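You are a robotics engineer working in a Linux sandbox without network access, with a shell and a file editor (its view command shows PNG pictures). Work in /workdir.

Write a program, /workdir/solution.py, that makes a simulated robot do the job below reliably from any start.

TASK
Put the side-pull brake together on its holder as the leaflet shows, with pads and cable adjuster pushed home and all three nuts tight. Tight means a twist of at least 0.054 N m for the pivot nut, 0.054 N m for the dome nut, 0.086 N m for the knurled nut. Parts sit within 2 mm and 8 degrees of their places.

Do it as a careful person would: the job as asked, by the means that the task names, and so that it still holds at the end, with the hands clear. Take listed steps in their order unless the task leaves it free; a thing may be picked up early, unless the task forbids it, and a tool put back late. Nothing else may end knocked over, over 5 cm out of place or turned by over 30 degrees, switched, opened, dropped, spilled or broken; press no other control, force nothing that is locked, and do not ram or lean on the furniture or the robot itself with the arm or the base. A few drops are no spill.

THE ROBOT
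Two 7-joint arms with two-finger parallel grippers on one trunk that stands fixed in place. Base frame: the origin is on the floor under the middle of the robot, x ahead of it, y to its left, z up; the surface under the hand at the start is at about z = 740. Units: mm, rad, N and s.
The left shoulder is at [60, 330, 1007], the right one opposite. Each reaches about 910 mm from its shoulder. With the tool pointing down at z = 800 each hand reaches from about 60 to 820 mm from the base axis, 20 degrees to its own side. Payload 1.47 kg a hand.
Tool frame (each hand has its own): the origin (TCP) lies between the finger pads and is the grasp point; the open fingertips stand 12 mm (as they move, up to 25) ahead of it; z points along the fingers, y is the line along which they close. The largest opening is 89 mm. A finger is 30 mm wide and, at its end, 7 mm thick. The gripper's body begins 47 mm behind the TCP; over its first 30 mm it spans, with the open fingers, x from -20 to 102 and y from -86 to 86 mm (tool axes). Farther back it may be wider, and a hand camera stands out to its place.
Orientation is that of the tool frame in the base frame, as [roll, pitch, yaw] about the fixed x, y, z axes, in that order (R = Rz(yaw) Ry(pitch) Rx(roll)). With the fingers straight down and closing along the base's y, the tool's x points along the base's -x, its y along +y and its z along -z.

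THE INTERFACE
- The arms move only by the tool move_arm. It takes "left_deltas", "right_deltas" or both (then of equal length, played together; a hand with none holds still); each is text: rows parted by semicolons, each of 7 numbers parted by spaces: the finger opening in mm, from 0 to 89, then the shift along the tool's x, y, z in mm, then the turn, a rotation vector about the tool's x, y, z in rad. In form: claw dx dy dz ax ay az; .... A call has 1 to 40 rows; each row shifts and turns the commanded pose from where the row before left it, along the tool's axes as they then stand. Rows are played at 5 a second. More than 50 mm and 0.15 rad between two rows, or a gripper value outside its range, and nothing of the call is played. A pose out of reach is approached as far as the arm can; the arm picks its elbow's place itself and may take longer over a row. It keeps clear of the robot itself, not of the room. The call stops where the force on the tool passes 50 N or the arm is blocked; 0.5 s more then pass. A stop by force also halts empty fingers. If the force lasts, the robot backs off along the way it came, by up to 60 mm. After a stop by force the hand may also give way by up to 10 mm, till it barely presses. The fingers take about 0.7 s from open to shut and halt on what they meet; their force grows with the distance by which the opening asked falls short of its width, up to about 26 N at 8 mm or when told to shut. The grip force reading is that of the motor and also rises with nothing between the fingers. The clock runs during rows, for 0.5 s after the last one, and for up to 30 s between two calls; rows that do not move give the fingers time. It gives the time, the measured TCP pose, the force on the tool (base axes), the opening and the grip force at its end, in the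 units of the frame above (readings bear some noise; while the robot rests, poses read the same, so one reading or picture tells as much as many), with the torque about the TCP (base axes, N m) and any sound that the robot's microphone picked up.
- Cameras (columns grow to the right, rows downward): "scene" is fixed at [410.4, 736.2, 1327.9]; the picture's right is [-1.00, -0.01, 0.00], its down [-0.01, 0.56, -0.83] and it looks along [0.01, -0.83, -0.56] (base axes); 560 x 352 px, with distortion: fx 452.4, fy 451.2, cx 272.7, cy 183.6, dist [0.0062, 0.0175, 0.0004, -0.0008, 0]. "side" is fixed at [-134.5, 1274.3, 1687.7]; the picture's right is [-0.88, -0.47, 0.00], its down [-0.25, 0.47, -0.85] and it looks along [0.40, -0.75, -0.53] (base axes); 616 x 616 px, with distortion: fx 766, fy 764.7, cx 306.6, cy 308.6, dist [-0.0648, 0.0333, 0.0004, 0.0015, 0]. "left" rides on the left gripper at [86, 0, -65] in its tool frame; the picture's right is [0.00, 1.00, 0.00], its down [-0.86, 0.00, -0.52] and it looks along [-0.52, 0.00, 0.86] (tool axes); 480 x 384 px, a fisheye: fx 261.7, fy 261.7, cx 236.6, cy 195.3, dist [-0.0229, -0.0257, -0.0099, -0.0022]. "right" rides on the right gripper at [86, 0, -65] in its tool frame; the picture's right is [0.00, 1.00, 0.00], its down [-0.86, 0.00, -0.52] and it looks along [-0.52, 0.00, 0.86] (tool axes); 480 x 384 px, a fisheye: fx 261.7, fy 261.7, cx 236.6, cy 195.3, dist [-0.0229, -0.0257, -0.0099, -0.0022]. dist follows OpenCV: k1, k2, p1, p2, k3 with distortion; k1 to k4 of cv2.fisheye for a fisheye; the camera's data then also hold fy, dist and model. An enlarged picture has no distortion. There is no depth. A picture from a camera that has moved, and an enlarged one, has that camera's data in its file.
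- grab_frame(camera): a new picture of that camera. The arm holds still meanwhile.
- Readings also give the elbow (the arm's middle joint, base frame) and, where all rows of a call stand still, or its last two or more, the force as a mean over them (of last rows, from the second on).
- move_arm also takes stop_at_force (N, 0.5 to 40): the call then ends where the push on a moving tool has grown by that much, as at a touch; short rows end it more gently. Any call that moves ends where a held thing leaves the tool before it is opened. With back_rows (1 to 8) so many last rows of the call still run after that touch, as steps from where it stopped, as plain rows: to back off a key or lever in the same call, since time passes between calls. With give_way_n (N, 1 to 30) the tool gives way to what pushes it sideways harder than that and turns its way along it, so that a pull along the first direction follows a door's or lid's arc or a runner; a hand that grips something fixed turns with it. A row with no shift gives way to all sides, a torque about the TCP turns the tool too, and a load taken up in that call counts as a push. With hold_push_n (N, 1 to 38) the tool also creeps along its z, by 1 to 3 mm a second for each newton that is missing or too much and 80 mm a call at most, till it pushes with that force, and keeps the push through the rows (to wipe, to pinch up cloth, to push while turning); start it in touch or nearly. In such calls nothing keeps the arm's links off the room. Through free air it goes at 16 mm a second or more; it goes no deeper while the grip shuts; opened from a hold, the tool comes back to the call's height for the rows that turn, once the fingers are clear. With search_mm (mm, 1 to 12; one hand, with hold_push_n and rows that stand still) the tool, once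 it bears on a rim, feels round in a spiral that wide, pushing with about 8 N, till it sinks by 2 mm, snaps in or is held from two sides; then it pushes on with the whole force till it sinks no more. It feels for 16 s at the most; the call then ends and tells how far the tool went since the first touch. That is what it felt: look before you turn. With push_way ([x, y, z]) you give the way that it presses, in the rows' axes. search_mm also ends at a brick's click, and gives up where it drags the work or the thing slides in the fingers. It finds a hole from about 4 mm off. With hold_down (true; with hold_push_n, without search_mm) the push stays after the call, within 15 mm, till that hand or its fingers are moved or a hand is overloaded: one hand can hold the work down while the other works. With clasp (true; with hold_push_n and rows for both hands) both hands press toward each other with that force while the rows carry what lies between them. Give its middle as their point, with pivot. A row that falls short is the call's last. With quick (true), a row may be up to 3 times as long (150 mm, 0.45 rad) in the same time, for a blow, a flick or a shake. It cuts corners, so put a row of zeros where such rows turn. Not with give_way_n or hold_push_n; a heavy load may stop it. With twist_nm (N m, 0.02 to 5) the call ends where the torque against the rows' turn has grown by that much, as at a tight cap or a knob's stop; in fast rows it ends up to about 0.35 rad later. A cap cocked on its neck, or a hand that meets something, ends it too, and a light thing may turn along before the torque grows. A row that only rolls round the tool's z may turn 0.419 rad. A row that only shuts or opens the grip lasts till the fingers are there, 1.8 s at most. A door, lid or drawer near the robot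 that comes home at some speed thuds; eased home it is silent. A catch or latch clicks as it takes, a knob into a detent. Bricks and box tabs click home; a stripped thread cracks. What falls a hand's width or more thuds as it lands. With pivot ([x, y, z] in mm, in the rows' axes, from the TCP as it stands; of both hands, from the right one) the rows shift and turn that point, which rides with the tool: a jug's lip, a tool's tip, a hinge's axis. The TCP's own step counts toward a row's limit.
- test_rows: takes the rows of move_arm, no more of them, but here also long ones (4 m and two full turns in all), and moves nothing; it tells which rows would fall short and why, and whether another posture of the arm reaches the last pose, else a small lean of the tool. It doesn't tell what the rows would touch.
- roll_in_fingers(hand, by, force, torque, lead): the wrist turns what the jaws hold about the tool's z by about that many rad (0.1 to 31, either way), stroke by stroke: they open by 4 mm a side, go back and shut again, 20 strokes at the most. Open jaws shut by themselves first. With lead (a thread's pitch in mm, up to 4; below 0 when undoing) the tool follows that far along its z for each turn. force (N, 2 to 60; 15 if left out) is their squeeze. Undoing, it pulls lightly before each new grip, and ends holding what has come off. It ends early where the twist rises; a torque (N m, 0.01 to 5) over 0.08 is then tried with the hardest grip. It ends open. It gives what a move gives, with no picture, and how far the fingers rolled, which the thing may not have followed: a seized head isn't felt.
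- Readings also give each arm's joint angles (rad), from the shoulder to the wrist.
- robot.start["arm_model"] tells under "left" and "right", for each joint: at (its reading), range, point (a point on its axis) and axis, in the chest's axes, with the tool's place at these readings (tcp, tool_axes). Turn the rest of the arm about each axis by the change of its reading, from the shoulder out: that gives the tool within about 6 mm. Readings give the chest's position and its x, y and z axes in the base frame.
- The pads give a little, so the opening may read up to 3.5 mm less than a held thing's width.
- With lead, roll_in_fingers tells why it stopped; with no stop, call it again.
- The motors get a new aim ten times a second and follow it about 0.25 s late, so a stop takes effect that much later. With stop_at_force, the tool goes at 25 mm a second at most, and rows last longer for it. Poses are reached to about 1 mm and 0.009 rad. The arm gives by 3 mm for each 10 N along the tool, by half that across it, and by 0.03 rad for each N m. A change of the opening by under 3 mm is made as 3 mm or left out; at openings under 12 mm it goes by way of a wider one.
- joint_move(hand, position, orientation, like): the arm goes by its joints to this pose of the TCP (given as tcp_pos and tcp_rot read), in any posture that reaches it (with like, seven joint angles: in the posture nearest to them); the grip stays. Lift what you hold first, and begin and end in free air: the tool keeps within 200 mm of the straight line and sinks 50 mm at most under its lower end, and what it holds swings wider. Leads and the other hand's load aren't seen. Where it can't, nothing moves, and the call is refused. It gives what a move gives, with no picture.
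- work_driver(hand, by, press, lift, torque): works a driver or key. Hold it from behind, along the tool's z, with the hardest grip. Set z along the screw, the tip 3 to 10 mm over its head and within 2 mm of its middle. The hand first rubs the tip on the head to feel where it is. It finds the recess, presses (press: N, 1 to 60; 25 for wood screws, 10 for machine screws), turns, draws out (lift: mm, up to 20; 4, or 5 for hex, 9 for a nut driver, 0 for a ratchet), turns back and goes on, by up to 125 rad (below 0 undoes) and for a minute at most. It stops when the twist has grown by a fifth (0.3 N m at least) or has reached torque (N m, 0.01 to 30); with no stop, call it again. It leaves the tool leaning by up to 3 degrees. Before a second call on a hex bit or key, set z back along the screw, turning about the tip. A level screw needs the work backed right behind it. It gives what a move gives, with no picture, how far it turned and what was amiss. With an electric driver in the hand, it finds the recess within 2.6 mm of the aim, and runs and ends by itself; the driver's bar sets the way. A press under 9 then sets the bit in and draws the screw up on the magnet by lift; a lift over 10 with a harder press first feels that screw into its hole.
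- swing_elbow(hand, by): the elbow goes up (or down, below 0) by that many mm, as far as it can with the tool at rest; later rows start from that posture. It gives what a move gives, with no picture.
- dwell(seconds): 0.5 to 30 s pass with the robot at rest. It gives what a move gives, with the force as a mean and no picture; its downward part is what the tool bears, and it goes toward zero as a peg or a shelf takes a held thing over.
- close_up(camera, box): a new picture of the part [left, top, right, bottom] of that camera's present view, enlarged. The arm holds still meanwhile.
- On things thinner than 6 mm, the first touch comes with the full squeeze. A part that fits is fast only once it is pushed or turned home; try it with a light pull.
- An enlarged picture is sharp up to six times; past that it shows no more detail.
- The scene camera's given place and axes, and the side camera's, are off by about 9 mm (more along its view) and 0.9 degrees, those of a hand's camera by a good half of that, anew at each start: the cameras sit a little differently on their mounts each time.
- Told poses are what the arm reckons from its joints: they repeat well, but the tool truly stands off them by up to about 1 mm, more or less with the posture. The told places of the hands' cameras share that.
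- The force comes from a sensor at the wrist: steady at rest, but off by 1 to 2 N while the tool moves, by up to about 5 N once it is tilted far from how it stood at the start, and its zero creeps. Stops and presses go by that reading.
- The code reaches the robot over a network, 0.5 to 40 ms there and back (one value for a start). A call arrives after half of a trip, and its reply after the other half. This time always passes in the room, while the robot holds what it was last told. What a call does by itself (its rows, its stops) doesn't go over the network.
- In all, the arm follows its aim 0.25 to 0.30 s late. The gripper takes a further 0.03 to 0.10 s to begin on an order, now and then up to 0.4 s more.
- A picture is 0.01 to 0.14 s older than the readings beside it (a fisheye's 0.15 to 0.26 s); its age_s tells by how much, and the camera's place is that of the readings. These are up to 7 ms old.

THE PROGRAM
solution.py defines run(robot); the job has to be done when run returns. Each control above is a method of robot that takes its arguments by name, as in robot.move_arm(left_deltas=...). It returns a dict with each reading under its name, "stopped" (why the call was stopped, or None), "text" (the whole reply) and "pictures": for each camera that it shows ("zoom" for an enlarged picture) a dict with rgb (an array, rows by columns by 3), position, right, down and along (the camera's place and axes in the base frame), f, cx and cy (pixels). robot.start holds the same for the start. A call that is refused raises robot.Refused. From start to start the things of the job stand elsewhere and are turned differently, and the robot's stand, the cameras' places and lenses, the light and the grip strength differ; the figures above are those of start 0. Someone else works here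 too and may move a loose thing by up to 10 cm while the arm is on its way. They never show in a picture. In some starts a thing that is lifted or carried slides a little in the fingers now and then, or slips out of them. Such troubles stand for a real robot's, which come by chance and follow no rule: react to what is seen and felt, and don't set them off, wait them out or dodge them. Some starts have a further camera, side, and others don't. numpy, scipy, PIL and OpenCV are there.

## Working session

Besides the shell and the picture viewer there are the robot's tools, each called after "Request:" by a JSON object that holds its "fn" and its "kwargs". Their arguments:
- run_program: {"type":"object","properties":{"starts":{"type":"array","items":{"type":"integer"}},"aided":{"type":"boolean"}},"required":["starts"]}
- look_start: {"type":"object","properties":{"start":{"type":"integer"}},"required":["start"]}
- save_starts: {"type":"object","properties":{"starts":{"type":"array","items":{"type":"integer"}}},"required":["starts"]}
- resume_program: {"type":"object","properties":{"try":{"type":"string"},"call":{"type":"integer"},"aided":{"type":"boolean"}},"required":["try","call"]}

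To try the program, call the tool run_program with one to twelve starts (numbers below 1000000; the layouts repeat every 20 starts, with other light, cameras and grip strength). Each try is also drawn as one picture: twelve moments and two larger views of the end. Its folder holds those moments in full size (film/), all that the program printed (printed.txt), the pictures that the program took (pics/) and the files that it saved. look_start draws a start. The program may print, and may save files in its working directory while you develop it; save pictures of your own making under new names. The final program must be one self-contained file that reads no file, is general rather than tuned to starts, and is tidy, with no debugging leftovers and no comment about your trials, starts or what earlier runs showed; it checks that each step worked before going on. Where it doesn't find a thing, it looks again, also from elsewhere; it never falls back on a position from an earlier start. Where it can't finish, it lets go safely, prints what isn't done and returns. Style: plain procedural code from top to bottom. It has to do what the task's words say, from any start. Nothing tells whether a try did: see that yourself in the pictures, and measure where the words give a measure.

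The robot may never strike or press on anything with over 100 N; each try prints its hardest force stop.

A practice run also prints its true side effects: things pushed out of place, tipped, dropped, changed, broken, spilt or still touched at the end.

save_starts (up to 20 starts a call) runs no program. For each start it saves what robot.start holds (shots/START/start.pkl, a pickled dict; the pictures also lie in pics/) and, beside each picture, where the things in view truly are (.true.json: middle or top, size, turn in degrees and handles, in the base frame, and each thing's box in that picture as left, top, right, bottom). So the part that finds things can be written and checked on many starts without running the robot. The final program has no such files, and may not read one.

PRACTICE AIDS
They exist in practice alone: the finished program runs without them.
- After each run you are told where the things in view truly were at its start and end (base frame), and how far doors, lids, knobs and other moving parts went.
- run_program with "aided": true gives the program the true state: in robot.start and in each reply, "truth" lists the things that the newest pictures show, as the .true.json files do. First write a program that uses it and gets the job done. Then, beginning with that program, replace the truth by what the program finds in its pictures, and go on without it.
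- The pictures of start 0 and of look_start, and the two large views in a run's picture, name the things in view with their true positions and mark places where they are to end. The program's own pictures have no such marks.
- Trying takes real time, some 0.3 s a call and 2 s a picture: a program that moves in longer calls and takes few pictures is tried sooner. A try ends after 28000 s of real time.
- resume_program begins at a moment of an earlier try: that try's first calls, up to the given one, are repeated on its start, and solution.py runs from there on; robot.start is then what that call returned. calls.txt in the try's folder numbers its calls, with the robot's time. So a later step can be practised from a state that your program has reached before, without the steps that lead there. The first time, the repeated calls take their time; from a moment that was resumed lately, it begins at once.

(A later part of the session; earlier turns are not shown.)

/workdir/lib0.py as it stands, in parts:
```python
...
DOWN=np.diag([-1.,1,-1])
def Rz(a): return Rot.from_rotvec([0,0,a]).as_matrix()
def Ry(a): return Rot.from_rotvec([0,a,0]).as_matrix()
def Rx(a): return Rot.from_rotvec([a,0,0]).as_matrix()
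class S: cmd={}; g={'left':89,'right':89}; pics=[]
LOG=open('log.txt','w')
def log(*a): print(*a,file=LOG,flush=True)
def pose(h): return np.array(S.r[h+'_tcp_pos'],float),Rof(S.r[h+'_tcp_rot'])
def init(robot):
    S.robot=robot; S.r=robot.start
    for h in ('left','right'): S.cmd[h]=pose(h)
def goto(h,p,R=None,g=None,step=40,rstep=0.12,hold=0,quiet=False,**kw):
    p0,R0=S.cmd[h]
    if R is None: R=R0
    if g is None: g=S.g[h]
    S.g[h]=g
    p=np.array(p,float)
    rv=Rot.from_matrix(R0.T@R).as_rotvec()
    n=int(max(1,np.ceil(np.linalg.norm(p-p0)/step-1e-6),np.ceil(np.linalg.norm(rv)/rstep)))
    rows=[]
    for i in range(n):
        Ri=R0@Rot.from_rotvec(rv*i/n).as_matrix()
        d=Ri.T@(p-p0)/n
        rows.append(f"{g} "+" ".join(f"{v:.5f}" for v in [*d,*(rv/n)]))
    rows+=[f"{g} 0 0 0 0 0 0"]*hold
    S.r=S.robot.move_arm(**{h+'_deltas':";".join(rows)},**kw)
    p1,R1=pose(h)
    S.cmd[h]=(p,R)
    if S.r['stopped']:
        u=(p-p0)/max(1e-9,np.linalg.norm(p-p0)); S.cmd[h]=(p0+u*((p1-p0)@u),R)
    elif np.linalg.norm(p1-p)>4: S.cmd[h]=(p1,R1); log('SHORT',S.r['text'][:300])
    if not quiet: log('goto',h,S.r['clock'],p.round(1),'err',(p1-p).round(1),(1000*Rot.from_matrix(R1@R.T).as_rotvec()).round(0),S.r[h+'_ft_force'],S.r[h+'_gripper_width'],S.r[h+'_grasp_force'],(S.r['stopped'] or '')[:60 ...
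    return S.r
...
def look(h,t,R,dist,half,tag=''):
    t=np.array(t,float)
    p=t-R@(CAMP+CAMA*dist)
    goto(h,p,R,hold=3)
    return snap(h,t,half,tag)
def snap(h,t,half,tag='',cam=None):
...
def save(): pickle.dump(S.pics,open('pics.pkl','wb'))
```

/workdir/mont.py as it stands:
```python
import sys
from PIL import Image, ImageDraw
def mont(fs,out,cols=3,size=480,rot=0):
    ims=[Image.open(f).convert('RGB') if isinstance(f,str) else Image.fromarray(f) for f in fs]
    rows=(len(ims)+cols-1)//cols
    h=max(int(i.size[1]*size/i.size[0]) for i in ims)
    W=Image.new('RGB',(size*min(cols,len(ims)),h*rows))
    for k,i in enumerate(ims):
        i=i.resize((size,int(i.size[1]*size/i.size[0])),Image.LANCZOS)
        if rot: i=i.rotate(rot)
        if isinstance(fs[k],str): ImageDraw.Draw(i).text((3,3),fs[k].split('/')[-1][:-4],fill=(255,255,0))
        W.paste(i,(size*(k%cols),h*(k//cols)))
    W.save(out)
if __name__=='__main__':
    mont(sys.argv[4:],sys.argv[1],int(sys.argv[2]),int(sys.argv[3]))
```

View /workdir/pics/a.png

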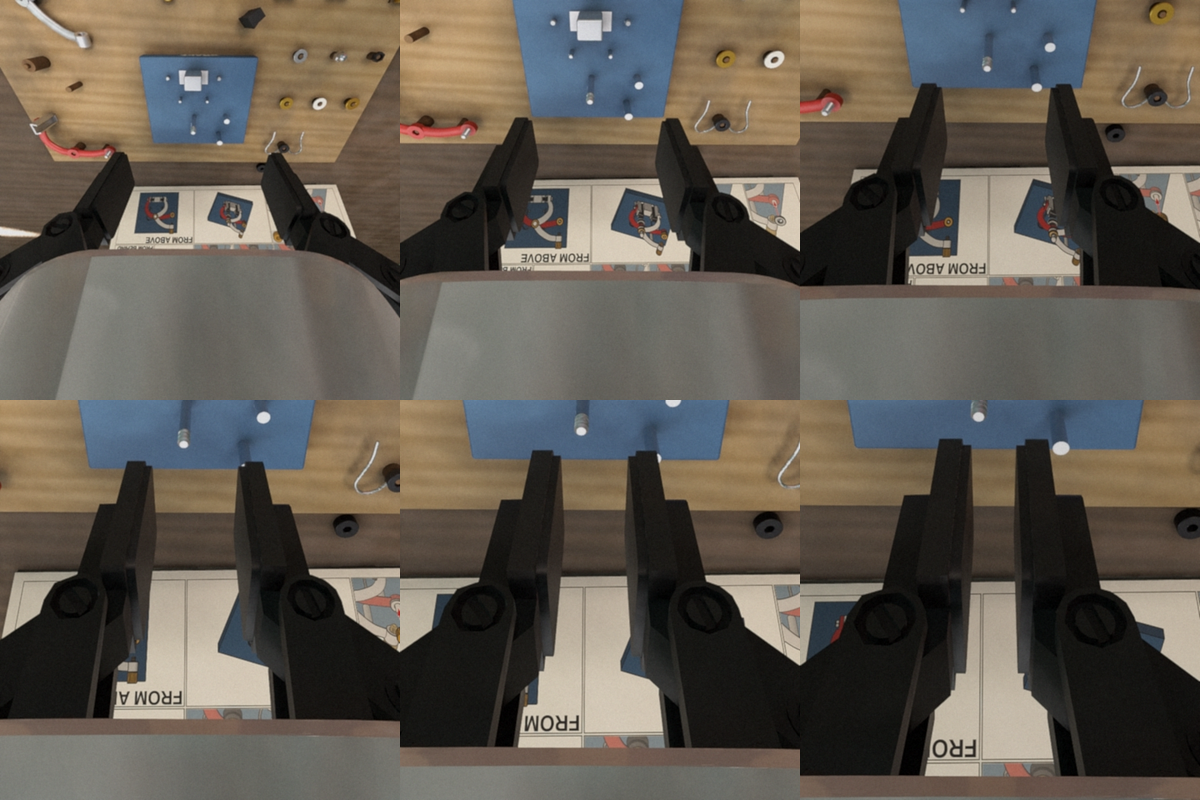

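```bash
mkdir -p /workdir/src && cd /workdir && cat > src/a_geom.py <<'E'
import numpy as np
import cv2
from scipy.interpolate import CubicSpline
from scipy.spatial.transform import Rotation

X, Y, Z = np.eye(3)


# ---------------------------------------------------------------- frames

def unit(v):
    v = np.asarray(v, float)
    return v / np.maximum(np.linalg.norm(v, axis=-1, keepdims=True), 1e-12)


def frame(p=(0, 0, 0), R=None):
    T = np.eye(4)
    T[:3, 3] = p
    if R is not None:
        T[:3, :3] = R
    return T


def shift(x=0.0, y=0.0, z=0.0):
    return frame((x, y, z))


def turn(axis, angle=1.0):
    return frame(R=cv2.Rodrigues(np.asarray(axis, float) * angle)[0])


def nudge(v):
    """The frame of a shift v[:3] and a rotation vector v[3:]."""
    return frame(v[:3], cv2.Rodrigues(np.array(v[3:6], float))[0])


def inv(T):
    return frame(-T[:3, :3].T @ T[:3, 3], T[:3, :3].T)


def apply(T, points):
    return np.asarray(points, float) @ T[:3, :3].T + T[:3, 3]


def rotvec(T):
    return Rotation.from_matrix(T[:3, :3]).as_rotvec()


def wrap(angle):
    return (angle + np.pi) % (2 * np.pi) - np.pi


def heading(v):
    return np.arctan2(v[1], v[0])


def tilt(T):
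    return np.arccos(np.clip(T[2, 2], -1, 1))


def swing(a, b):
    """The shortest rotation that takes direction a to direction b."""
    a, b = unit(a), unit(b)
    axis = np.cross(a, b)
    if np.linalg.norm(axis) < 1e-9:
        axis = np.cross(a, X if abs(a[0]) < 0.9 else Y)
    return turn(unit(axis), np.arccos(np.clip(a @ b, -1, 1)))


# ---------------------------------------------------------------- shapes
# A shape is a list of lofts; a loft is an array of rings (rings x corners x 3) with convex bands between them.

def lathe(profile, T=np.eye(4), n=24, phase=0.0):
    """A body of revolution about the z axis of T from (radius, height) pairs; n = 6 gives a hexagon."""
    a = phase + np.arange(n) * 2 * np.pi / n
    grow = 1.0 if n < 12 else 2 / (1 + np.cos(np.pi / n))
    return apply(T, [np.c_[grow * r * np.cos(a), grow * r * np.sin(a), np.full(n, z)] for r, z in profile])


def post(x, y, r, z0, z1, n=24):
    return lathe([(r, z0), (r, z1)], shift(x, y), n)


def prism(outline, z0, z1, T=np.eye(4)):
    return apply(T, [np.c_[outline, np.full(len(outline), z)] for z in (z0, z1)])


def box(x0, x1, y0, y1, z0, z1):
    return prism([(x0, y0), (x1, y0), (x1, y1), (x0, y1)], z0, z1)


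def tube(knots, bands=10, n=12):
    """A bent bar of oval section through knots (x, y, z, half width, half height)."""
    spline = CubicSpline(np.linspace(0, 1, len(knots)), np.array(knots, float))
    s = np.linspace(0, 1, bands + 1)
    k, along = spline(s), unit(spline(s, 1)[:, :3])
    side = unit(np.cross(Z, along))
    up = np.cross(along, side)
    a = np.arange(n)[None, :, None] * 2 * np.pi / n
    return k[:, None, :3] + (side * k[:, 3:4])[:, None] * np.cos(a) + (up * k[:, 4:5])[:, None] * np.sin(a)


def placed(T, shape):
    return [apply(T, loft) for loft in shape]


def mesh(shape, holes=()):
    """Edges (ends and the normals of both faces) and convex blocks of a shape; holes are rims (frame, radius)."""
    edges, blocks = [], []
    for rings in shape:
        nxt = np.roll(rings, -1, 1)
        middle = rings.mean(1, keepdims=True)
        flat = unit(np.cross(rings - middle, nxt - middle).sum(1, keepdims=True))
        way = np.sign(((middle[-1] - middle[0]) * flat.mean(0)).sum())
        flat = way * flat
        side = way * unit(np.cross(nxt[1:] - rings[:-1], rings[1:] - nxt[:-1]))
        ones = np.ones((1, rings.shape[1], 1))
        below, above = np.concatenate([-flat[:1] * ones, side]), np.concatenate([side, flat[-1:] * ones])
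        edges.append(np.stack([rings[:-1], rings[1:], np.roll(side, 1, 1), side], 2).reshape(-1, 4, 3))
        edges.append(np.stack([rings, nxt, below, above], 2).reshape(-1, 4, 3))
        for k in range(len(side)):
            normals = np.concatenate([side[k], -flat[k], flat[k + 1]])
            reach = (normals @ rings[k:k + 2].reshape(-1, 3).T).max(1)
            blocks.append(np.c_[normals, reach][np.arange(26) % len(normals)])
    for T, radius in holes:
        rim = lathe([(radius, 0)], T)[0]
        up = np.tile(T[:3, 2], (len(rim), 1))
        edges.append(np.stack([rim, np.roll(rim, -1, 0), up, np.zeros_like(up)], 1))
    return {"shape": shape, "edges": np.concatenate(edges), "blocks": np.array(blocks, np.float32)}


def hidden(points, eye, blocks, slack=0.15):
    """Which points are behind one of the convex blocks, as seen from eye."""
    if len(points) == 0:
        return np.zeros(0, bool)
    normals = blocks[..., :3]
    room = (blocks[..., 3] - slack - normals @ eye.astype(np.float32))[..., None]
    rate = normals @ (points - eye).T.astype(np.float32)
    t = room / np.where(np.abs(rate) < 1e-6, np.float32(1e-6), rate)
    enter = np.where(rate < 0, t, 0).max(1)
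    leave = np.where(rate >= 0, t, 1).min(1)
    return (enter < np.minimum(leave, 1)).any(0)
E
cat > src/b_fit.py <<'E'


# ---------------------------------------------------------------- fitting shapes to pictures
# A view is a dict: rgb, f, cx, cy and cam, the camera's frame (x right, y down, z along) in the base frame.

def project(view, points):
    """Pixels of points that are given in the camera's frame."""
    return points[..., :2] / np.maximum(points[..., 2:], 1.0) * view["f"] + (view["cx"], view["cy"])


def pixels(view, points):
    return project(view, apply(inv(view["cam"]), points))


def on_level(view, uv, z):
    """Where the rays through pixels uv meet the level plane at height z."""
    uv = np.asarray(uv, float)
    rays = np.concatenate([(uv - (view["cx"], view["cy"])) / view["f"], np.ones(uv.shape[:-1] + (1,))], -1)
    rays = rays @ view["cam"][:3, :3].T
    eye = view["cam"][:3, 3]
    return eye + rays * ((z - eye[2]) / np.minimum(rays[..., 2:], -1e-3))


def tones(view):
    """The picture in lightness and two colour channels, with the dark range stretched."""
    if "tones" not in view:
        c = cv2.GaussianBlur(np.log(view["rgb"].astype(np.float32) + 25), (0, 0), 0.9)
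        mix = np.array([[0.33, 0.34, 0.33], [1.0, -1.0, 0.0], [0.4, 0.4, -0.8]], np.float32)
        view["tones"] = c @ mix.T
    return view["tones"]


def outline(view, model, T, covers=(), spacing=5.0):
    """Points on the visible edges of a model whose frame in the camera's frame is T.

    Returns their places on the model, their pixels, the edges' normals in the picture (outward on the
    silhouette), which of them are on the silhouette, and (edge index, share of its length).
    """
    edges = model["edges"]
    eye = inv(T)[:3, 3]
    sight = unit(eye - edges[:, :2].mean(1))
    f1, f2 = (edges[:, 2] * sight).sum(1), (edges[:, 3] * sight).sum(1)
    sharp = (edges[:, 2] * edges[:, 3]).sum(1) < 0.6
    rim = f1 * f2 < 0
    index = np.flatnonzero(rim | (sharp & (np.maximum(f1, f2) > 0.15)))
    ends = project(view, apply(T, edges[index, :2]))
    length = np.linalg.norm(ends[:, 1] - ends[:, 0], axis=1)
    total = np.cumsum(np.minimum(length, 2000))
    marks = np.arange(spacing / 2, total[-1], spacing)
    k = np.searchsorted(total, marks)
    share = 1 - (total[k] - marks) / np.minimum(length[k], 2000)
    e = edges[index[k]]
    points = e[:, 0] + (e[:, 1] - e[:, 0]) * share[:, None]
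    seen = apply(T, points)
    uv = project(view, seen)
    h, w = view["rgb"].shape[:2]
    keep = (uv[:, 0] > 4) & (uv[:, 0] < w - 5) & (uv[:, 1] > 4) & (uv[:, 1] < h - 5) & (seen[:, 2] > 20)
    keep[keep] = ~hidden(points[keep], eye, model["blocks"])
    for cover, C in covers:
        keep[keep] = ~hidden(apply(inv(C), seen[keep]), inv(C)[:3, 3], cover["blocks"], cover.get("slack", 0.15))
    normal = unit(ends[k, 1] - ends[k, 0])[:, ::-1] * (1, -1)
    outward = project(view, apply(T, points + 0.1 * (e[:, 2] + e[:, 3]))) - uv
    normal *= np.where((normal * outward).sum(1) < 0, -1, 1)[:, None]
    return points[keep], uv[keep], normal[keep], rim[index[k]][keep], (index[k][keep], share[keep])


def profiles(image, uv, normal, reach):
    """The image along each normal, from -reach to +reach pixels."""
    steps = np.arange(-reach, reach + 1)
    total = 0
    for aside in (-1.5, 0, 1.5):
        at = (uv + aside * normal[:, ::-1] * (1, -1))[:, None] + normal[:, None] * steps[:, None]
        total = total + cv2.remap(image, at.astype(np.float32), None, cv2.INTER_LINEAR, borderMode=cv2.BORDER_REPLICATE)
    return total / 3


def find_edges(view, uv, normal, reach):
    """For each point, how far along its normal the best edge lies, and how clear it is (0 to 1)."""
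    line = profiles(tones(view), uv, normal, reach + 2)
    slope = np.linalg.norm(line[:, 2:] - line[:, :-2], axis=2) / 2
    mid = slope[:, 1:-1]
    peak = (mid >= slope[:, :-2]) & (mid > slope[:, 2:])
    steps = np.arange(-reach, reach + 1)
    clear = mid ** 2 / (mid ** 2 + 0.03 ** 2)
    k = (peak * clear * mid ** 0.3 * np.exp(-1.2 * (steps / reach) ** 2)).argmax(1)
    i = np.arange(len(k))
    a, b, c = slope[i, k], slope[i, k + 1], slope[i, k + 2]
    fine = np.clip((a - c) / np.minimum(2 * (a - 2 * b + c), -1e-9), -0.5, 0.5)
    return steps[k] + fine, (clear * peak)[i, k]


def fit(sights, start, spread, reaches=(12, 8, 5, 3, 3), spacing=5.0):
    """Adjusts parameters until the models' edges lie on the pictures' edges.

    sights(q) lists (view, model, the model's frame in the camera's frame, covers). spread is how far each
    parameter may be from start. Returns the parameters and the share of the edges that were found.
    """
    q, spread = np.array(start, float), np.array(spread, float)
    quality = 0.0
    for reach in reaches:
        found = []
        for view, model, T, covers in sights(q):
            points, uv, normal = outline(view, model, T, covers, spacing)[:3]
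            offset, clear = find_edges(view, uv, normal, reach) if len(uv) else (np.zeros(0), np.zeros(0))
            found.append((points, normal, (uv * normal).sum(1) + offset, clear))
        clear = np.concatenate([f[3] for f in found])
        if len(clear) < 12:
            return q, 0.0

        def misses(p):
            return np.concatenate([(project(s[0], apply(s[2], f[0])) * f[1]).sum(1) - f[2]
                                   for s, f in zip(sights(p), found)])

        miss = misses(q)
        J = np.stack([(misses(q + 1e-4 * spread * d) - miss) * 1e4 for d in np.eye(len(q))], 1)
        step = np.zeros(len(q))
        for width in (0.6 * reach, 0.4 * reach, 0.25 * reach, 0.25 * reach):
            weight = 0.1 * clear / (1 + ((miss + J @ step) / width) ** 2) ** 2
            step = -np.linalg.solve((J.T * weight) @ J + np.eye(len(q)), (J.T * weight) @ miss + (q - start) / spread)
        q = q + step * spread
        quality = float(np.mean(clear * np.exp(-0.5 * ((miss + J @ step) / 1.2) ** 2)))
    return q, quality
E
cat > dev.py <<'E'
import pickle,json,glob,sys
exec(open('/workdir/src/a_geom.py').read()); exec(open('/workdir/src/b_fit.py').read())
from PIL import Image
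from mont import mont
np.set_printoptions(precision=2,suppress=True,linewidth=160)
def told(z):
    R=np.c_[z['right'],z['down'],z['along']]; u,_,v=np.linalg.svd(R)
    return frame(z['position'],u@v)
def loadv(f):
    z=json.load(open(f+'.json')); z['rgb']=np.array(Image.open(f+'.png').convert('RGB')); z['told']=told(z); z['cam']=z['told']; return z
def loadp(f):
    P=pickle.load(open(f,'rb'))
    for z in P: z['told']=told(z); z['cam']=z['told']
    return P
def draw(view,items,scale=1,img=None,crop=False):
    im=cv2.resize(view['rgb'],None,fx=scale,fy=scale,interpolation=cv2.INTER_CUBIC) if img is None else img
    U=[]
    for it in items:
        model,T=it[:2]; covers=it[2] if len(it)>2 else ()
        uv=outline(view,model,T,covers,4/scale)[1]; U.append(uv)
        for u in uv:
            x,y=np.round((u+0.5)*scale-0.5).astype(int); im[y:y+1,x:x+1]=(0,255,0)
            if scale==1: im[y:y+1,x:x+2]=(0,255,0)
    if crop:
        U=np.concatenate(U)*scale; lo=U.min(0);hi=U.max(0);c=(lo+hi)/2;r=(hi-lo).max()/2+15
        im=cv2.getRectSubPix(im,(int(2*r),int(2*r)),(float(int(c[0]))+.5,float(int(c[1]))+.5))
    return im
def fitshape(build,p0,ps,sights,q0,qs,reaches=(10,7,5,4,3,3,3),spacing=4,verbose=True):
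    """joint fit of shape params p (dict of arrays) and pose params q; sights(q)->[(view,key,T,covers)], build(p)->{key:model}"""
    keys=list(p0); sizes=[np.size(p0[k]) for k in keys]
    flat=lambda d:np.concatenate([np.broadcast_to(np.array(d[k],float),np.shape(p0[k])).ravel() for k in keys])
    def un(v):
        o={};i=0
        for k,n in zip(keys,sizes): o[k]=v[i:i+n].reshape(np.shape(p0[k])) if np.ndim(p0[k]) else v[i]; i+=n
        return o
    x0=np.r_[flat(p0),q0]; sp=np.r_[flat({k:ps.get(k,ps.get('*',1.0)) for k in keys}),qs]; n=sum(sizes); x=x0.copy()
    for reach in reaches:
        M=build(un(x[:n])); found=[]
        for view,key,T,covers in sights(x[n:]):
            pts,uv,nr,rim,(ei,sh)=outline(view,M[key],T,covers,spacing)
            off,cl=find_edges(view,uv,nr,reach) if len(uv) else (np.zeros(0),np.zeros(0))
            found.append((ei,sh,nr,(uv*nr).sum(1)+off,cl))
        cl=np.concatenate([f[4] for f in found])
        def misses(x,M=None):
            M=M or build(un(x[:n])); o=[]
            for (view,key,T,_),(ei,sh,nr,t,_) in zip(sights(x[n:]),found):
                e=M[key]['edges'][ei]; o.append((project(view,apply(T,e[:,0]+(e[:,1]-e[:,0])*sh[:,None]))*nr).sum(1)-t)
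            return np.concatenate(o)
        m=misses(x,M)
        J=np.stack([(misses(x+1e-4*sp*d,M if i>=n else None)-m)*1e4 if sp[i]>1e-5 else 0*m for i,d in enumerate(np.eye(len(x)))],1)
        st=np.zeros(len(x))
        for w in (0.6*reach,0.4*reach,0.25*reach,0.25*reach):
            W=0.1*cl/(1+((m+J@st)/w)**2)**2
            st=-np.linalg.solve((J.T*W)@J+np.eye(len(x)),(J.T*W)@m+(x-x0)/np.maximum(sp,1e-9))
        x=x+st*sp; r=m+J@st
        if verbose: print(reach,'quality %.3f'%np.mean(cl*np.exp(-.5*(r/1.2)**2)),'med %.2f'%np.median(np.abs(r[cl>.5])),len(r))
    return un(x[:n]),x[n:]
def show(p):
    for k,v in p.items(): print(k,'=',np.round(v,2).tolist())
E
cat > m_holder.py <<'E'
from dev import *
P=[z for z in loadp('runs/006_start3/pics.pkl') if z['tag']=='holder']
P=P[:7]
# holder frame: origin on bolt axis, at board top
p0=dict(plate=[-76.,46,-62,74,16],bolt=[3.,60,2.0,1.0],post1=[-2.,42,3.5,33],post2=[28.,34,3.5,41],stop=[-54.5,29.7,2.5,26,1.8,.8],sp=[-28.,16.5,2,31,1.4,.8],block=[-61.5,-45.5,9,44],foot=[-62.,-46,17,19])
def build(p):
    a=p['plate'];b=p['bolt'];t=a[4];s=p['stop'];k=p['sp'];B=p['block'];F=p['foot']
    sh=[box(a[0],a[1],a[2],a[3],0,t),lathe([(b[0],t),(b[0],b[1]-b[3]),(b[2],b[1])]),post(*p['post1'][:3],t,p['post1'][3]),post(*p['post2'][:3],t,p['post2'][3]),box(B[0],B[1],-B[2],B[2],F[3],B[3]),box(F[0],F[1],-F[2],F[2],t,F[3])]
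    for sg in(-1,1):
        for s in (p['stop'],p['sp']): sh.append(lathe([(s[2],t),(s[2],s[3]-s[5]),(s[4],s[3])],shift(s[0],sg*s[1]),16))
    return {'h':mesh(sh)}
def sights(q):
    D=nudge(q[:6]); H=shift(*q[6:9])@turn(Z,q[9])
    return [(v,'h',inv(v['told']@D@shift(*q[10+3*i:13+3*i]))@H,()) for i,v in enumerate(P)]
if __name__=='__main__':
    M=build(p0)['h']
    q0=np.r_[np.zeros(6),586,-70,749,0,np.zeros(3*len(P))]
    qs=np.r_[5,5,5,.01,.01,.01,5,5,5,.01,np.full(3*len(P),.3)]
    q,ql=fit(lambda q:[(v,M,T,c) for v,_,T,c in sights(q)],q0,qs,(45,35,25,18,12,8))
    print(q,ql)
    q[10:]=0
    p,q=fitshape(build,p0,{'*':1.5},sights,q,qs)
    show(p); print(q[:3],q[3:6]*1000,q[6:9],q[9]*1000); print(q[10:].reshape(-1,3))
    M=build(p)['h']
    mont([draw(v,[(M,T)],2) for v,_,T,_ in sights(q)][1:7:2]+[draw(v,[(M,T)],2) for v,_,T,_ in sights(q)][:1],'pics/a.png',2,720)
E
time python3 m_holder.py
```

```text
[  1.49   8.79  -7.52  -0.     0.    -0.   585.39 -69.23 750.49  -0.     0.08  -0.08  -0.1   -0.18  -0.06  -0.19  -0.17   0.25   0.1   -0.01   0.17   0.11
  -0.04   0.07   0.09   0.42  -0.21   0.08  -0.1   -0.11  -0.11] 0.6683119457660772
10 quality 0.777 med 0.30 4717
7 quality 0.792 med 0.27 4698
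5 quality 0.793 med 0.26 4754
4 quality 0.793 med 0.24 4764
3 quality 0.790 med 0.24 4760
3 quality 0.789 med 0.24 4764
3 quality 0.789 med 0.23 4767
plate = [-76.53, 47.39, -62.98, 75.11, 15.53]
bolt = [2.97, 59.34, 2.09, 1.45]
post1 = [-0.81, 42.86, 3.62, 32.72]
post2 = [27.9, 34.71, 3.57, 40.82]
stop = [-53.41, 30.6, 1.84, 23.67, 1.84, 0.8]
sp = [-26.85, 16.84, 1.86, 30.07, 1.47, 0.98]
block = [-61.1, -45.27, 9.28, 42.2]
foot = [-61.58, -45.14, 17.37, 17.79]
[  0.92   8.17 -10.73] [-3.57  3.79 -6.11] [584.89 -69.27 750.36] 0.8490533069298427
[[ 0.08 -0.03 -0.13]
 [-0.1   0.01 -0.13]
 [-0.14  0.18  0.01]
 [-0.09  0.07  0.13]
 [ 0.    0.12  0.09]
 [ 0.4  -0.17  0.04]
 [-0.16 -0.17 -0.02]]
real	0m7.455s
user	0m8.248s
sys	0m0.411s
```

View /workdir/pics/a.png

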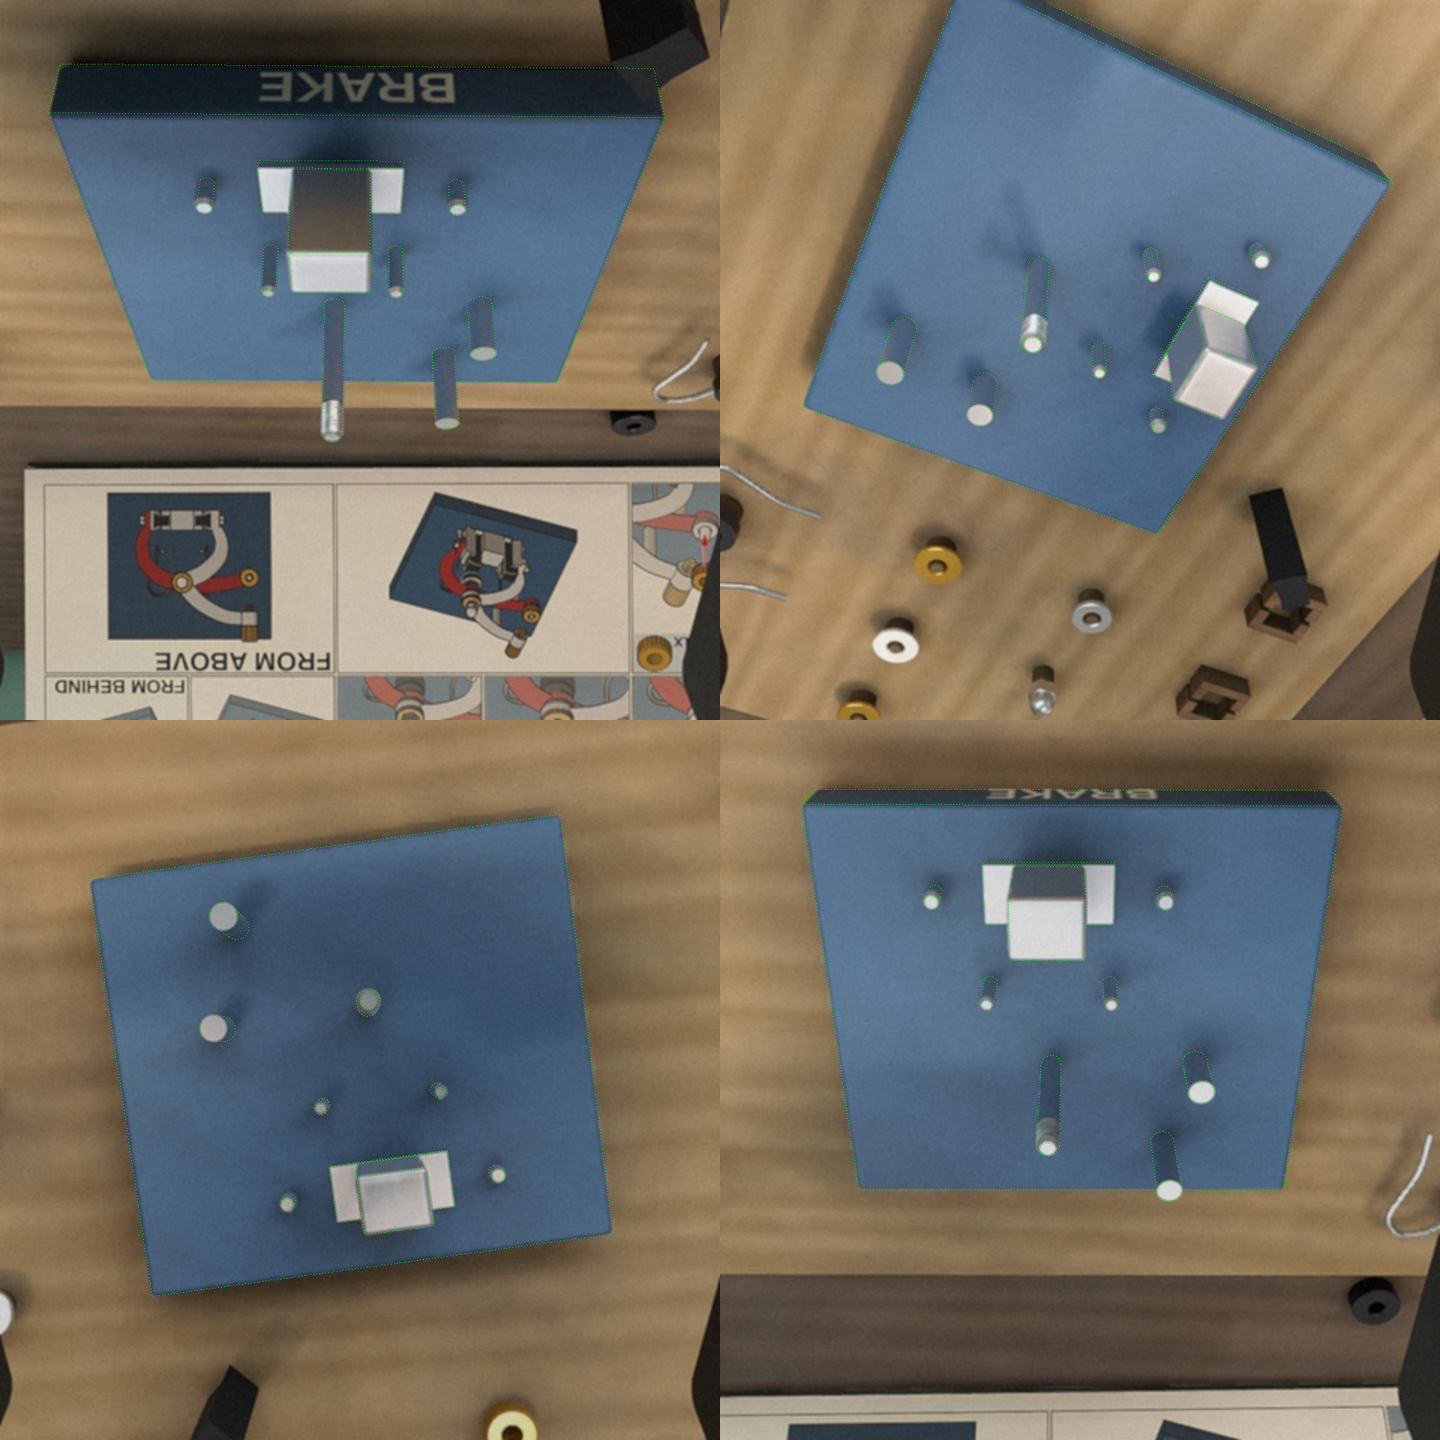

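```bash
cd /workdir; python3 - <<'E'
s=open('lib0.py').read()
a=s.index("    for i in range(n):"); b=s.index("    rows+=[")
s=s[:a]+'''    pc,Rc=p0.copy(),R0.copy()
    for i in range(1,n+1):
        Ri=R0@Rot.from_rotvec(rv*i/n).as_matrix()
        d=(Rc.T@(p0+(p-p0)*i/n-pc)).round(1); w=Rot.from_matrix(Rc.T@Ri).as_rotvec().round(3)
        pc=pc+Rc@d; Rc=Rc@Rot.from_rotvec(w).as_matrix()
        rows.append(f"{g} "+" ".join(f"{v:.3f}" for v in [*d,*w]))
    p,R=pc,Rc
'''+s[b:]
s=s.replace("LOG=open","np.set_printoptions(precision=2,suppress=True,linewidth=200)\nLOG=open")
open('lib0.py','w').write(s)
E
cat lib0.py > solution.py; cat >> solution.py <<'E'
def run(robot):
    init(robot)
    goto('left',[350,380,1050])
    h='right'
    P=np.array([500,-150,860.])
    goto(h,P,DOWN,hold=2)
    out=[]
    for mode in (0,1):
      for i in range(26):
        goto(h,P+[0.1*i,0.1*i*mode,4*(i%2)*mode],quiet=True); out.append(f"{pose(h)[0]-S.cmd[h][0]}")
      log(' '.join(out)); out=[]
    log(robot.test_rows(right_deltas="89 -400 0 0 0 0 0;89 400 0 0 0 0 0;89 0 0 0 0 0 -2;89 0 0 0 0 0 2")['text'])
    r=robot.test_rows(right_deltas="89 0 0 0 0 0 2;89 0 100 0 0 0 2"); log(r['text'],list(r))
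    H=[571,-64,785]
    for yaw,pit,d in [(0,0,200),(0,-0.5,300),(-1.0,0,340),(-2.0,0,200),(-3.0,0,260),(-3.0,0.5,200)]:
        look(h,H,Rz(yaw)@Ry(pit)@DOWN,d,85,'holder')
    for yaw,pit in [(-3,0.3),(-2,0.),(-1,-0.3),(-0.5,-0.6),(0.3,-0.6),(0,0),(0,0.45)]:
        look(h,[624,-242,770],Rz(yaw)@Ry(pit)@DOWN,220,58,'red')
    for yaw,pit in [(0,0.5),(0,-0.5),(-1,-0.2),(-2,-0.5),(-3,-0.4),(-4,-0.4),(-5,-0.3)]:
        look(h,[447,-214,760],Rz(yaw)@Ry(pit)@DOWN,220,58,'silver')
    for yaw,pit in [(-4,0.),(-3,-0.3),(-2,-0.4),(-1,-0.4),(0,-0.4),(0,0.5)]:
        look(h,[473,-12,772],Rz(yaw)@Ry(pit)@DOWN,200,30,'pad')
    goto(h,[470,-150,900],DOWN,hold=2)
    for g in (89,60,30,15):
        goto(h,[470,-150,900],DOWN,g=g,hold=5)
        p,R=pose(h); snap(h,p+R@[0,0,25],22+g/2,'finger')
    # the other hand looks at this one
    goto('left',[470,200,1000],Rz(0)@DOWN)
    for yaw in (0,-1.57):
      for g in (15,45):
        goto(h,[470,-150,900],Rz(yaw)@DOWN,g=g,hold=5)
        goto('left',[470,100,960],Rz(0)@Rx(-0.9)@DOWN,hold=3)
        snap(h,[470,-150,940],90,'hand',cam='left')
    save()
E
```

```text
(no output)
```

Request:
{"fn": "run_program", "kwargs": {"starts": [3]}}

```text
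start 3: the program ran to its end; ended at 139 s after 130 calls; force stops 0; side effects: none; picture: runs/007_start3/film.png
truly, at the start (base frame, mm): pivot spacer middle [702.0, 51.0, 744.0], turned -110.0 degrees; return spring middle [635.0, 70.0, 760.0], turned -90.0 degrees; brass washer middle [570.0, 145.0, 758.0], turned -90.0 degrees; red brake arm middle [624.0, -242.0, 766.0], turned -90.0 degrees; nylon washer middle [570.0, 100.0, 758.0], turned -90.0 degrees; silver brake arm middle [447.0, -214.0, 756.0], turned -101.0 degrees; brass washer middle [570.0, 55.0, 758.0], turned -90.0 degrees; brake pad middle [382.0, 125.0, 761.0], turned -168.0 degrees; brake pad middle [473.0, -12.0, 770.0], turned -47.0 degrees; cable adjuster middle [442.0, 145.0, 755.0], turned -90.0 degrees; cable washer middle [510.0, 55.0, 758.0], turned -90.0 degrees; pivot nut middle [510.0, 145.0, 759.0], turned -90.0 degrees; dome nut middle [510.0, 100.0, 762.0], turned -90.0 degrees; knurled nut middle [451.0, -96.0, 753.0], turned -141.0 degrees; brake board middle [545.0, -70.0, 758.0], turned -90.0 degrees; brake holder middle [571.0, -64.0, 779.0], turned -90.0 degrees
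truly, at the end (base frame, mm): pivot spacer middle [702.0, 51.0, 744.0], turned -110.0 degrees; return spring middle [635.0, 70.0, 760.0], turned -90.0 degrees; brass washer middle [570.0, 145.0, 758.0], turned -90.0 degrees; red brake arm middle [624.0, -242.0, 766.0], turned -90.0 degrees; nylon washer middle [570.0, 100.0, 758.0], turned -90.0 degrees; silver brake arm middle [447.0, -214.0, 756.0], turned -101.0 degrees; brass washer middle [570.0, 55.0, 758.0], turned -90.0 degrees; brake pad middle [382.0, 125.0, 761.0], turned -168.0 degrees; brake pad middle [473.0, -12.0, 770.0], turned -47.0 degrees; cable adjuster middle [442.0, 145.0, 755.0], turned -90.0 degrees; cable washer middle [510.0, 55.0, 758.0], turned -90.0 degrees; pivot nut middle [510.0, 145.0, 759.0], turned -90.0 degrees; dome nut middle [510.0, 100.0, 762.0], turned -90.0 degrees; knurled nut middle [451.0, -96.0, 753.0], turned -141.0 degrees; brake board middle [545.0, -70.0, 758.0], turned -90.0 degrees; brake holder middle [571.0, -64.0, 779.0], turned -90.0 degrees
```

```bash
cd /workdir; sed -n 3,12p runs/007_start3/log.txt | sed 's/   */ /g' | cut -c1-700; grep -c SHORT runs/007_start3/log.txt;  python3 -c "
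import pickle
from mont import mont
P=pickle.load(open('runs/007_start3/pics.pkl','rb'))
mont([p['rgb'] for p in P if p['tag'] in('hand','finger')],'pics/a.png',4,400)
"
```

```text
[-0.03 -0.18 0.02] [-0.03 -0.38 -0.08] [-0.03 -0.38 0.12] [-0.33 -0.38 0.02] [-0.33 -0.38 0.02] [-0.43 -0.38 0.02] [-0.53 -0.38 0.02] [-0.73 -0.38 0.02] [-0.73 -0.38 0.02] [-0.83 -0.38 0.02] [-0.03 -0.48 0.12] [-0.03 -0.48 0.22] [-0.13 -0.48 0.22] [-0.23 -0.48 0.22] [-0.43 -0.48 0.22] [-0.53 -0.48 0.22] [-0.53 -0.48 0.22] [-0.63 -0.48 0.22] [-0.83 -0.48 0.22] [-0.83 -0.48 0.22] [-0.13 -0.38 0.02] [-0.13 -0.48 0.12] [-0.33 -0.48 0.12] [-0.33 -0.48 0.12] [-0.53 -0.48 0.12] [-0.63 -0.48 0.12]
[-0.03 -0.38 0.12] [-0.43 -0.58 0.42] [-0.13 -0.38 -0.08] [-0.33 0.42 0.02] [-0.13 -0.88 0.62] [-0.23 0.12 -0.18] [-0.73 -0.58 0.02] [-0.93 -0.78 -0.18] [-0.73 0.02 -0.38] [-0.23 -0.48 0.22] [-0.03 -0.68 0.12] [-0.43 0.12 0.32] [-0.03 0.22 0.02] [-0.53 0.02 0.12] [-0.53 -0.18 0.12] [-1.03 -0.38 -0.18] [-0.63 -0.28 0.22] [-0.43 -0.28 0.42] [-0.33 -0.18 -0.08] [-0.63 -0.38 0.02] [-0.33 0.12 -0.08] [-0.63 -0.28 0.02] [-0.53 -0.28 0.22] [-1.03 -0.58 0.52] [-0.63 -0.58 -0.38] [-0.93 -0.68 -0.08]
right hand would fall short: row 1, 2, 3, 4 (row 1: the arm is stretched; short by 150.0 mm and 0.0 rad; another posture of the arm reaches the last pose)
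every row is in reach ['stopped', 'text', 'every row is in reach', 'pictures']
goto right 46.4 [553.5 -64. 891.1] err [-0.3 -0.1 -0.3] [ 2. -2. 1.] [0.0, -0.3, 0.1] 88.9 0.1 
goto right 48.8 [418.3 -64. 920. ] err [-0.4 -0.5 -0. ] [0. 3. 2.] [0.1, -0.3, 0.2] 88.9 0.2 
goto right 52.0 [ 522.4 11.7 1011. ] err [-0.3 -0.3 0. ] [-0. 1. 2.] [-0.1, -0.2, 0.3] 88.9 0.0 
goto right 55.0 [578.3 -48.1 891.1] err [-0.8 0.1 -0. ] [-3. -2. 2.] [-0.1, -0.2, 0.4] 88.9 0.1 
goto right 58.0 [619. -57.2 942.5] err [-0.2 -0.4 0.1] [-1. -0. 2.] [0.1, -0.3, 0.1] 88.9 0.1 
goto right 60.2 [535.8 -69. 886.5] err [-0.3 0. 0.7] [4. 2. 6.] [0.1, -0.4, 0.2] 88.9 0.1 
9
```

View /workdir/pics/a.png

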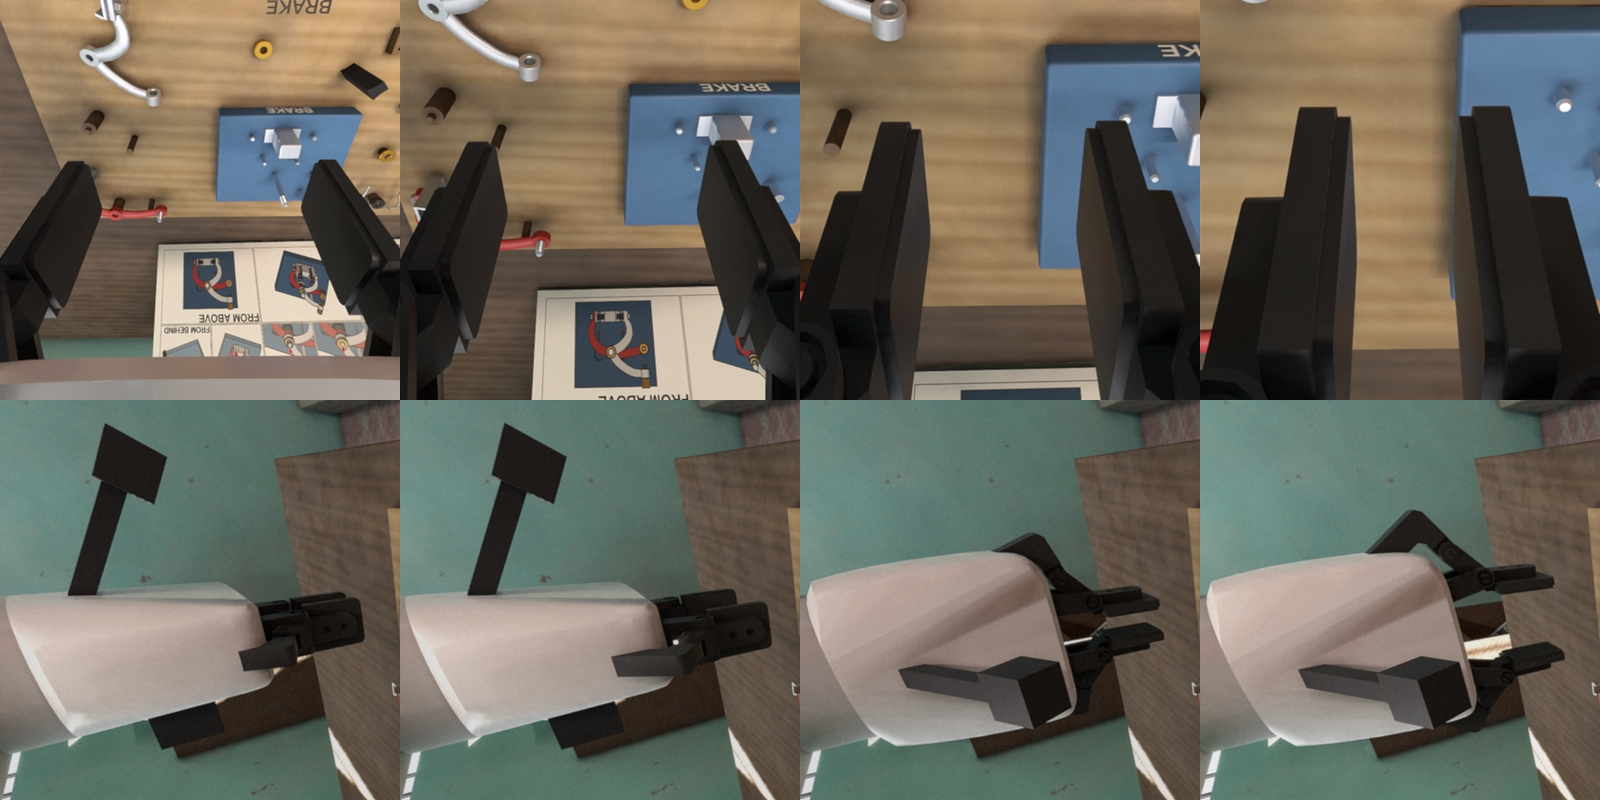

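```bash
cd /workdir; cat > m_holder2.py <<'E'
from dev import *
import m_holder
A=loadp('runs/006_start3/pics.pkl'); B=loadp('runs/007_start3/pics.pkl')
HV=[z for z in A if z['tag']=='holder'][:7]+[z for z in B if z['tag']=='holder']
FV=[z for z in A if z['tag']=='finger'][2:]+[z for z in B if z['tag']=='finger']
p0=dict(plate=[-75.,47,-62,74,16],bolt=[3.,60,2.0,1.0],post1=[-0.8,42.2,3.5,33],post2=[27.5,34.2,3.5,41],stop=[-52.6,30,2.3,24,1.6,.8],sp=[-26.5,16.6,1.9,30,1.4,.8],block=[-60.2,-44.5,9,42],foot=[-60.5,-44.5,17,18],
 fin=[15,2,7,24.8,2.0,40],pad=[14,0,1.0,2.0,37],arc=[55,8.5])
ps={'*':1.5,'plate':[.05,.05,.05,.05,1],'bolt':[.2,.1,.5,.5],'fin':[.5,.5,.5,1,.7,1e-9],'pad':[.7,.3,.7,.7,1e-9],'arc':[3,3]}
def rr(a,z0,z1,r):
    c=np.array([0,.5,1])*np.pi/2
    e=[(a-r+r*np.cos(t),z1-r+r*np.sin(t)) for t in c]
    return [(a,z0)]+e+[(-x,z) for x,z in e[::-1]]+[(-a,z0)]
XZ=frame(R=np.c_[X,Z,-Y])
def fingers(p,w):
    f=p['fin'];d=p['pad'];L,c=p['arc']; tip=f[3]-L+np.sqrt(L*L-(w/2-c)**2); sh=[]
    for s in(-1,1):
        sh.append(prism(rr(f[0],tip-f[5],tip,f[4]),s*(w/2+f[1]),s*(w/2+f[2]),XZ))
        sh.append(prism(rr(d[0],tip-d[4],tip-d[2],d[3]),s*(w/2+d[1]),s*(w/2+f[1]),XZ))
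    return sh
def cover(w,tip):
    sh=[]
    for s in(-1,1):
        sh.append(box(-13,13,*sorted([s*(w/2+7),s*(w/2+30)]),-40,tip-11)); sh.append(box(-17,17,*sorted([s*(w/2-1),s*(w/2+30)]),-60,tip-28))
    return mesh(sh)
def build(p):
    M=m_holder.build(p)
    for i,v in enumerate(FV): M[i]=mesh(fingers(p,v['w']))
    return M
CV=[cover(v['w'],24.8-55+np.sqrt(55**2-(v['w']/2-8.5)**2)) for v in FV]
def sights(q):
    D={'left':nudge(q[:6]),'right':nudge(q[6:12])}; H={'left':shift(*q[12:15])@turn(Z,q[15]),'right':shift(*q[16:19])@turn(Z,q[19])}
    o=[(v,'h',inv(v['told']@D[v['hand']]@shift(*q[20+3*i:23+3*i]))@H[v['hand']],()) for i,v in enumerate(HV)]
    for i,v in enumerate(FV):
        T=inv(MOUNT@D[v['hand']]); o.append((v,i,T,[(CV[i],T)]))
    return o
Ms=[inv(frame(*v['tcp']))@v['told'] for v in HV+FV]
MOUNT=frame(np.mean([m[:3,3] for m in Ms],0),Rotation.from_matrix([m[:3,:3] for m in Ms]).mean().as_matrix())
if __name__=='__main__':
    print(MOUNT.round(4).tolist(),np.std([m[:3,3] for m in Ms],0))
    M=build(p0)
    q0=np.r_[0.9,8,-7,-.003,.003,-.006,np.zeros(6),585,-70,749,0,585,-70,749,0,np.zeros(3*len(HV))]
    qs=np.r_[5,5,5,.01,.01,.01,5,5,5,.01,.01,.01,2,2,2,.01,2,2,2,.01,np.full(3*len(HV),.2)]
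    q,ql=fit(lambda q:[(v,M[k],T,c) for v,k,T,c in sights(q) if k=='h'],q0,qs,(45,35,25,18,12,8))
    print(q[:20],ql); q[20:]=0
    p,q=fitshape(build,p0,ps,sights,q,qs,(14,10,7,5,4,3,3),spacing=6)
    show(p); print(q[:20]*np.r_[[1,1,1,1e3,1e3,1e3]*2,[1,1,1,1e3]*2]); print(q[20:].reshape(-1,3).std(0))
    pickle.dump(dict(left=nudge(q[:6]),right=nudge(q[6:12])),open('D3.pkl','wb'))
    M=build(p); S=sights(q)
    mont([draw(v,[(M[k],T,c)],2,crop=True) for v,k,T,c in [S[-1],S[-3],S[-6],S[-4]]],'pics/a.png',2,640)
E
time python3 m_holder2.py
```

```text
[[-0.0014, -0.8558, -0.5173, 87.2272], [1.0, -0.0014, -0.0003, -0.035], [-0.0004, -0.5173, 0.8558, -64.8265], [0.0, 0.0, 0.0, 1.0]] [0.81 0.5  0.76]
[  1.27   8.16  -7.3   -0.     0.    -0.01  -1.13   2.58   6.03   0.     0.01   0.   584.43 -69.24 750.45  -0.   584.75 -70.07 750.54  -0.  ] 0.7609091953857766
14 quality 0.719 med 0.42 7680
10 quality 0.745 med 0.39 7675
7 quality 0.751 med 0.37 7755
5 quality 0.750 med 0.37 7749
4 quality 0.751 med 0.37 7715
3 quality 0.744 med 0.37 7719
3 quality 0.743 med 0.37 7730
plate = [-74.99, 46.99, -61.99, 74.0, 15.51]
bolt = [2.95, 60.0, 2.0, 1.03]
post1 = [-0.46, 42.19, 3.54, 32.46]
post2 = [27.74, 34.13, 3.48, 40.42]
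stop = [-52.19, 30.15, 1.91, 23.34, 1.82, 0.8]
sp = [-26.1, 16.57, 1.83, 29.71, 1.45, 1.0]
block = [-59.95, -44.27, 9.06, 41.71]
foot = [-60.26, -44.13, 17.1, 17.58]
fin = [15.54, 2.19, 7.27, 24.14, 2.23, 40.0]
pad = [14.66, 0.17, 1.06, 2.22, 37.0]
arc = [54.72, 8.77]
[  1.11   6.47  -6.07  -7.83   3.05  -7.16  -1.11   4.23   5.95   8.31   6.18   4.25 584.43 -69.24 749.96   1.78 584.49 -70.04 751.35   0.43]
[0.14 0.14 0.05]
real	0m5.721s
user	0m6.974s
sys	0m0.239s
```

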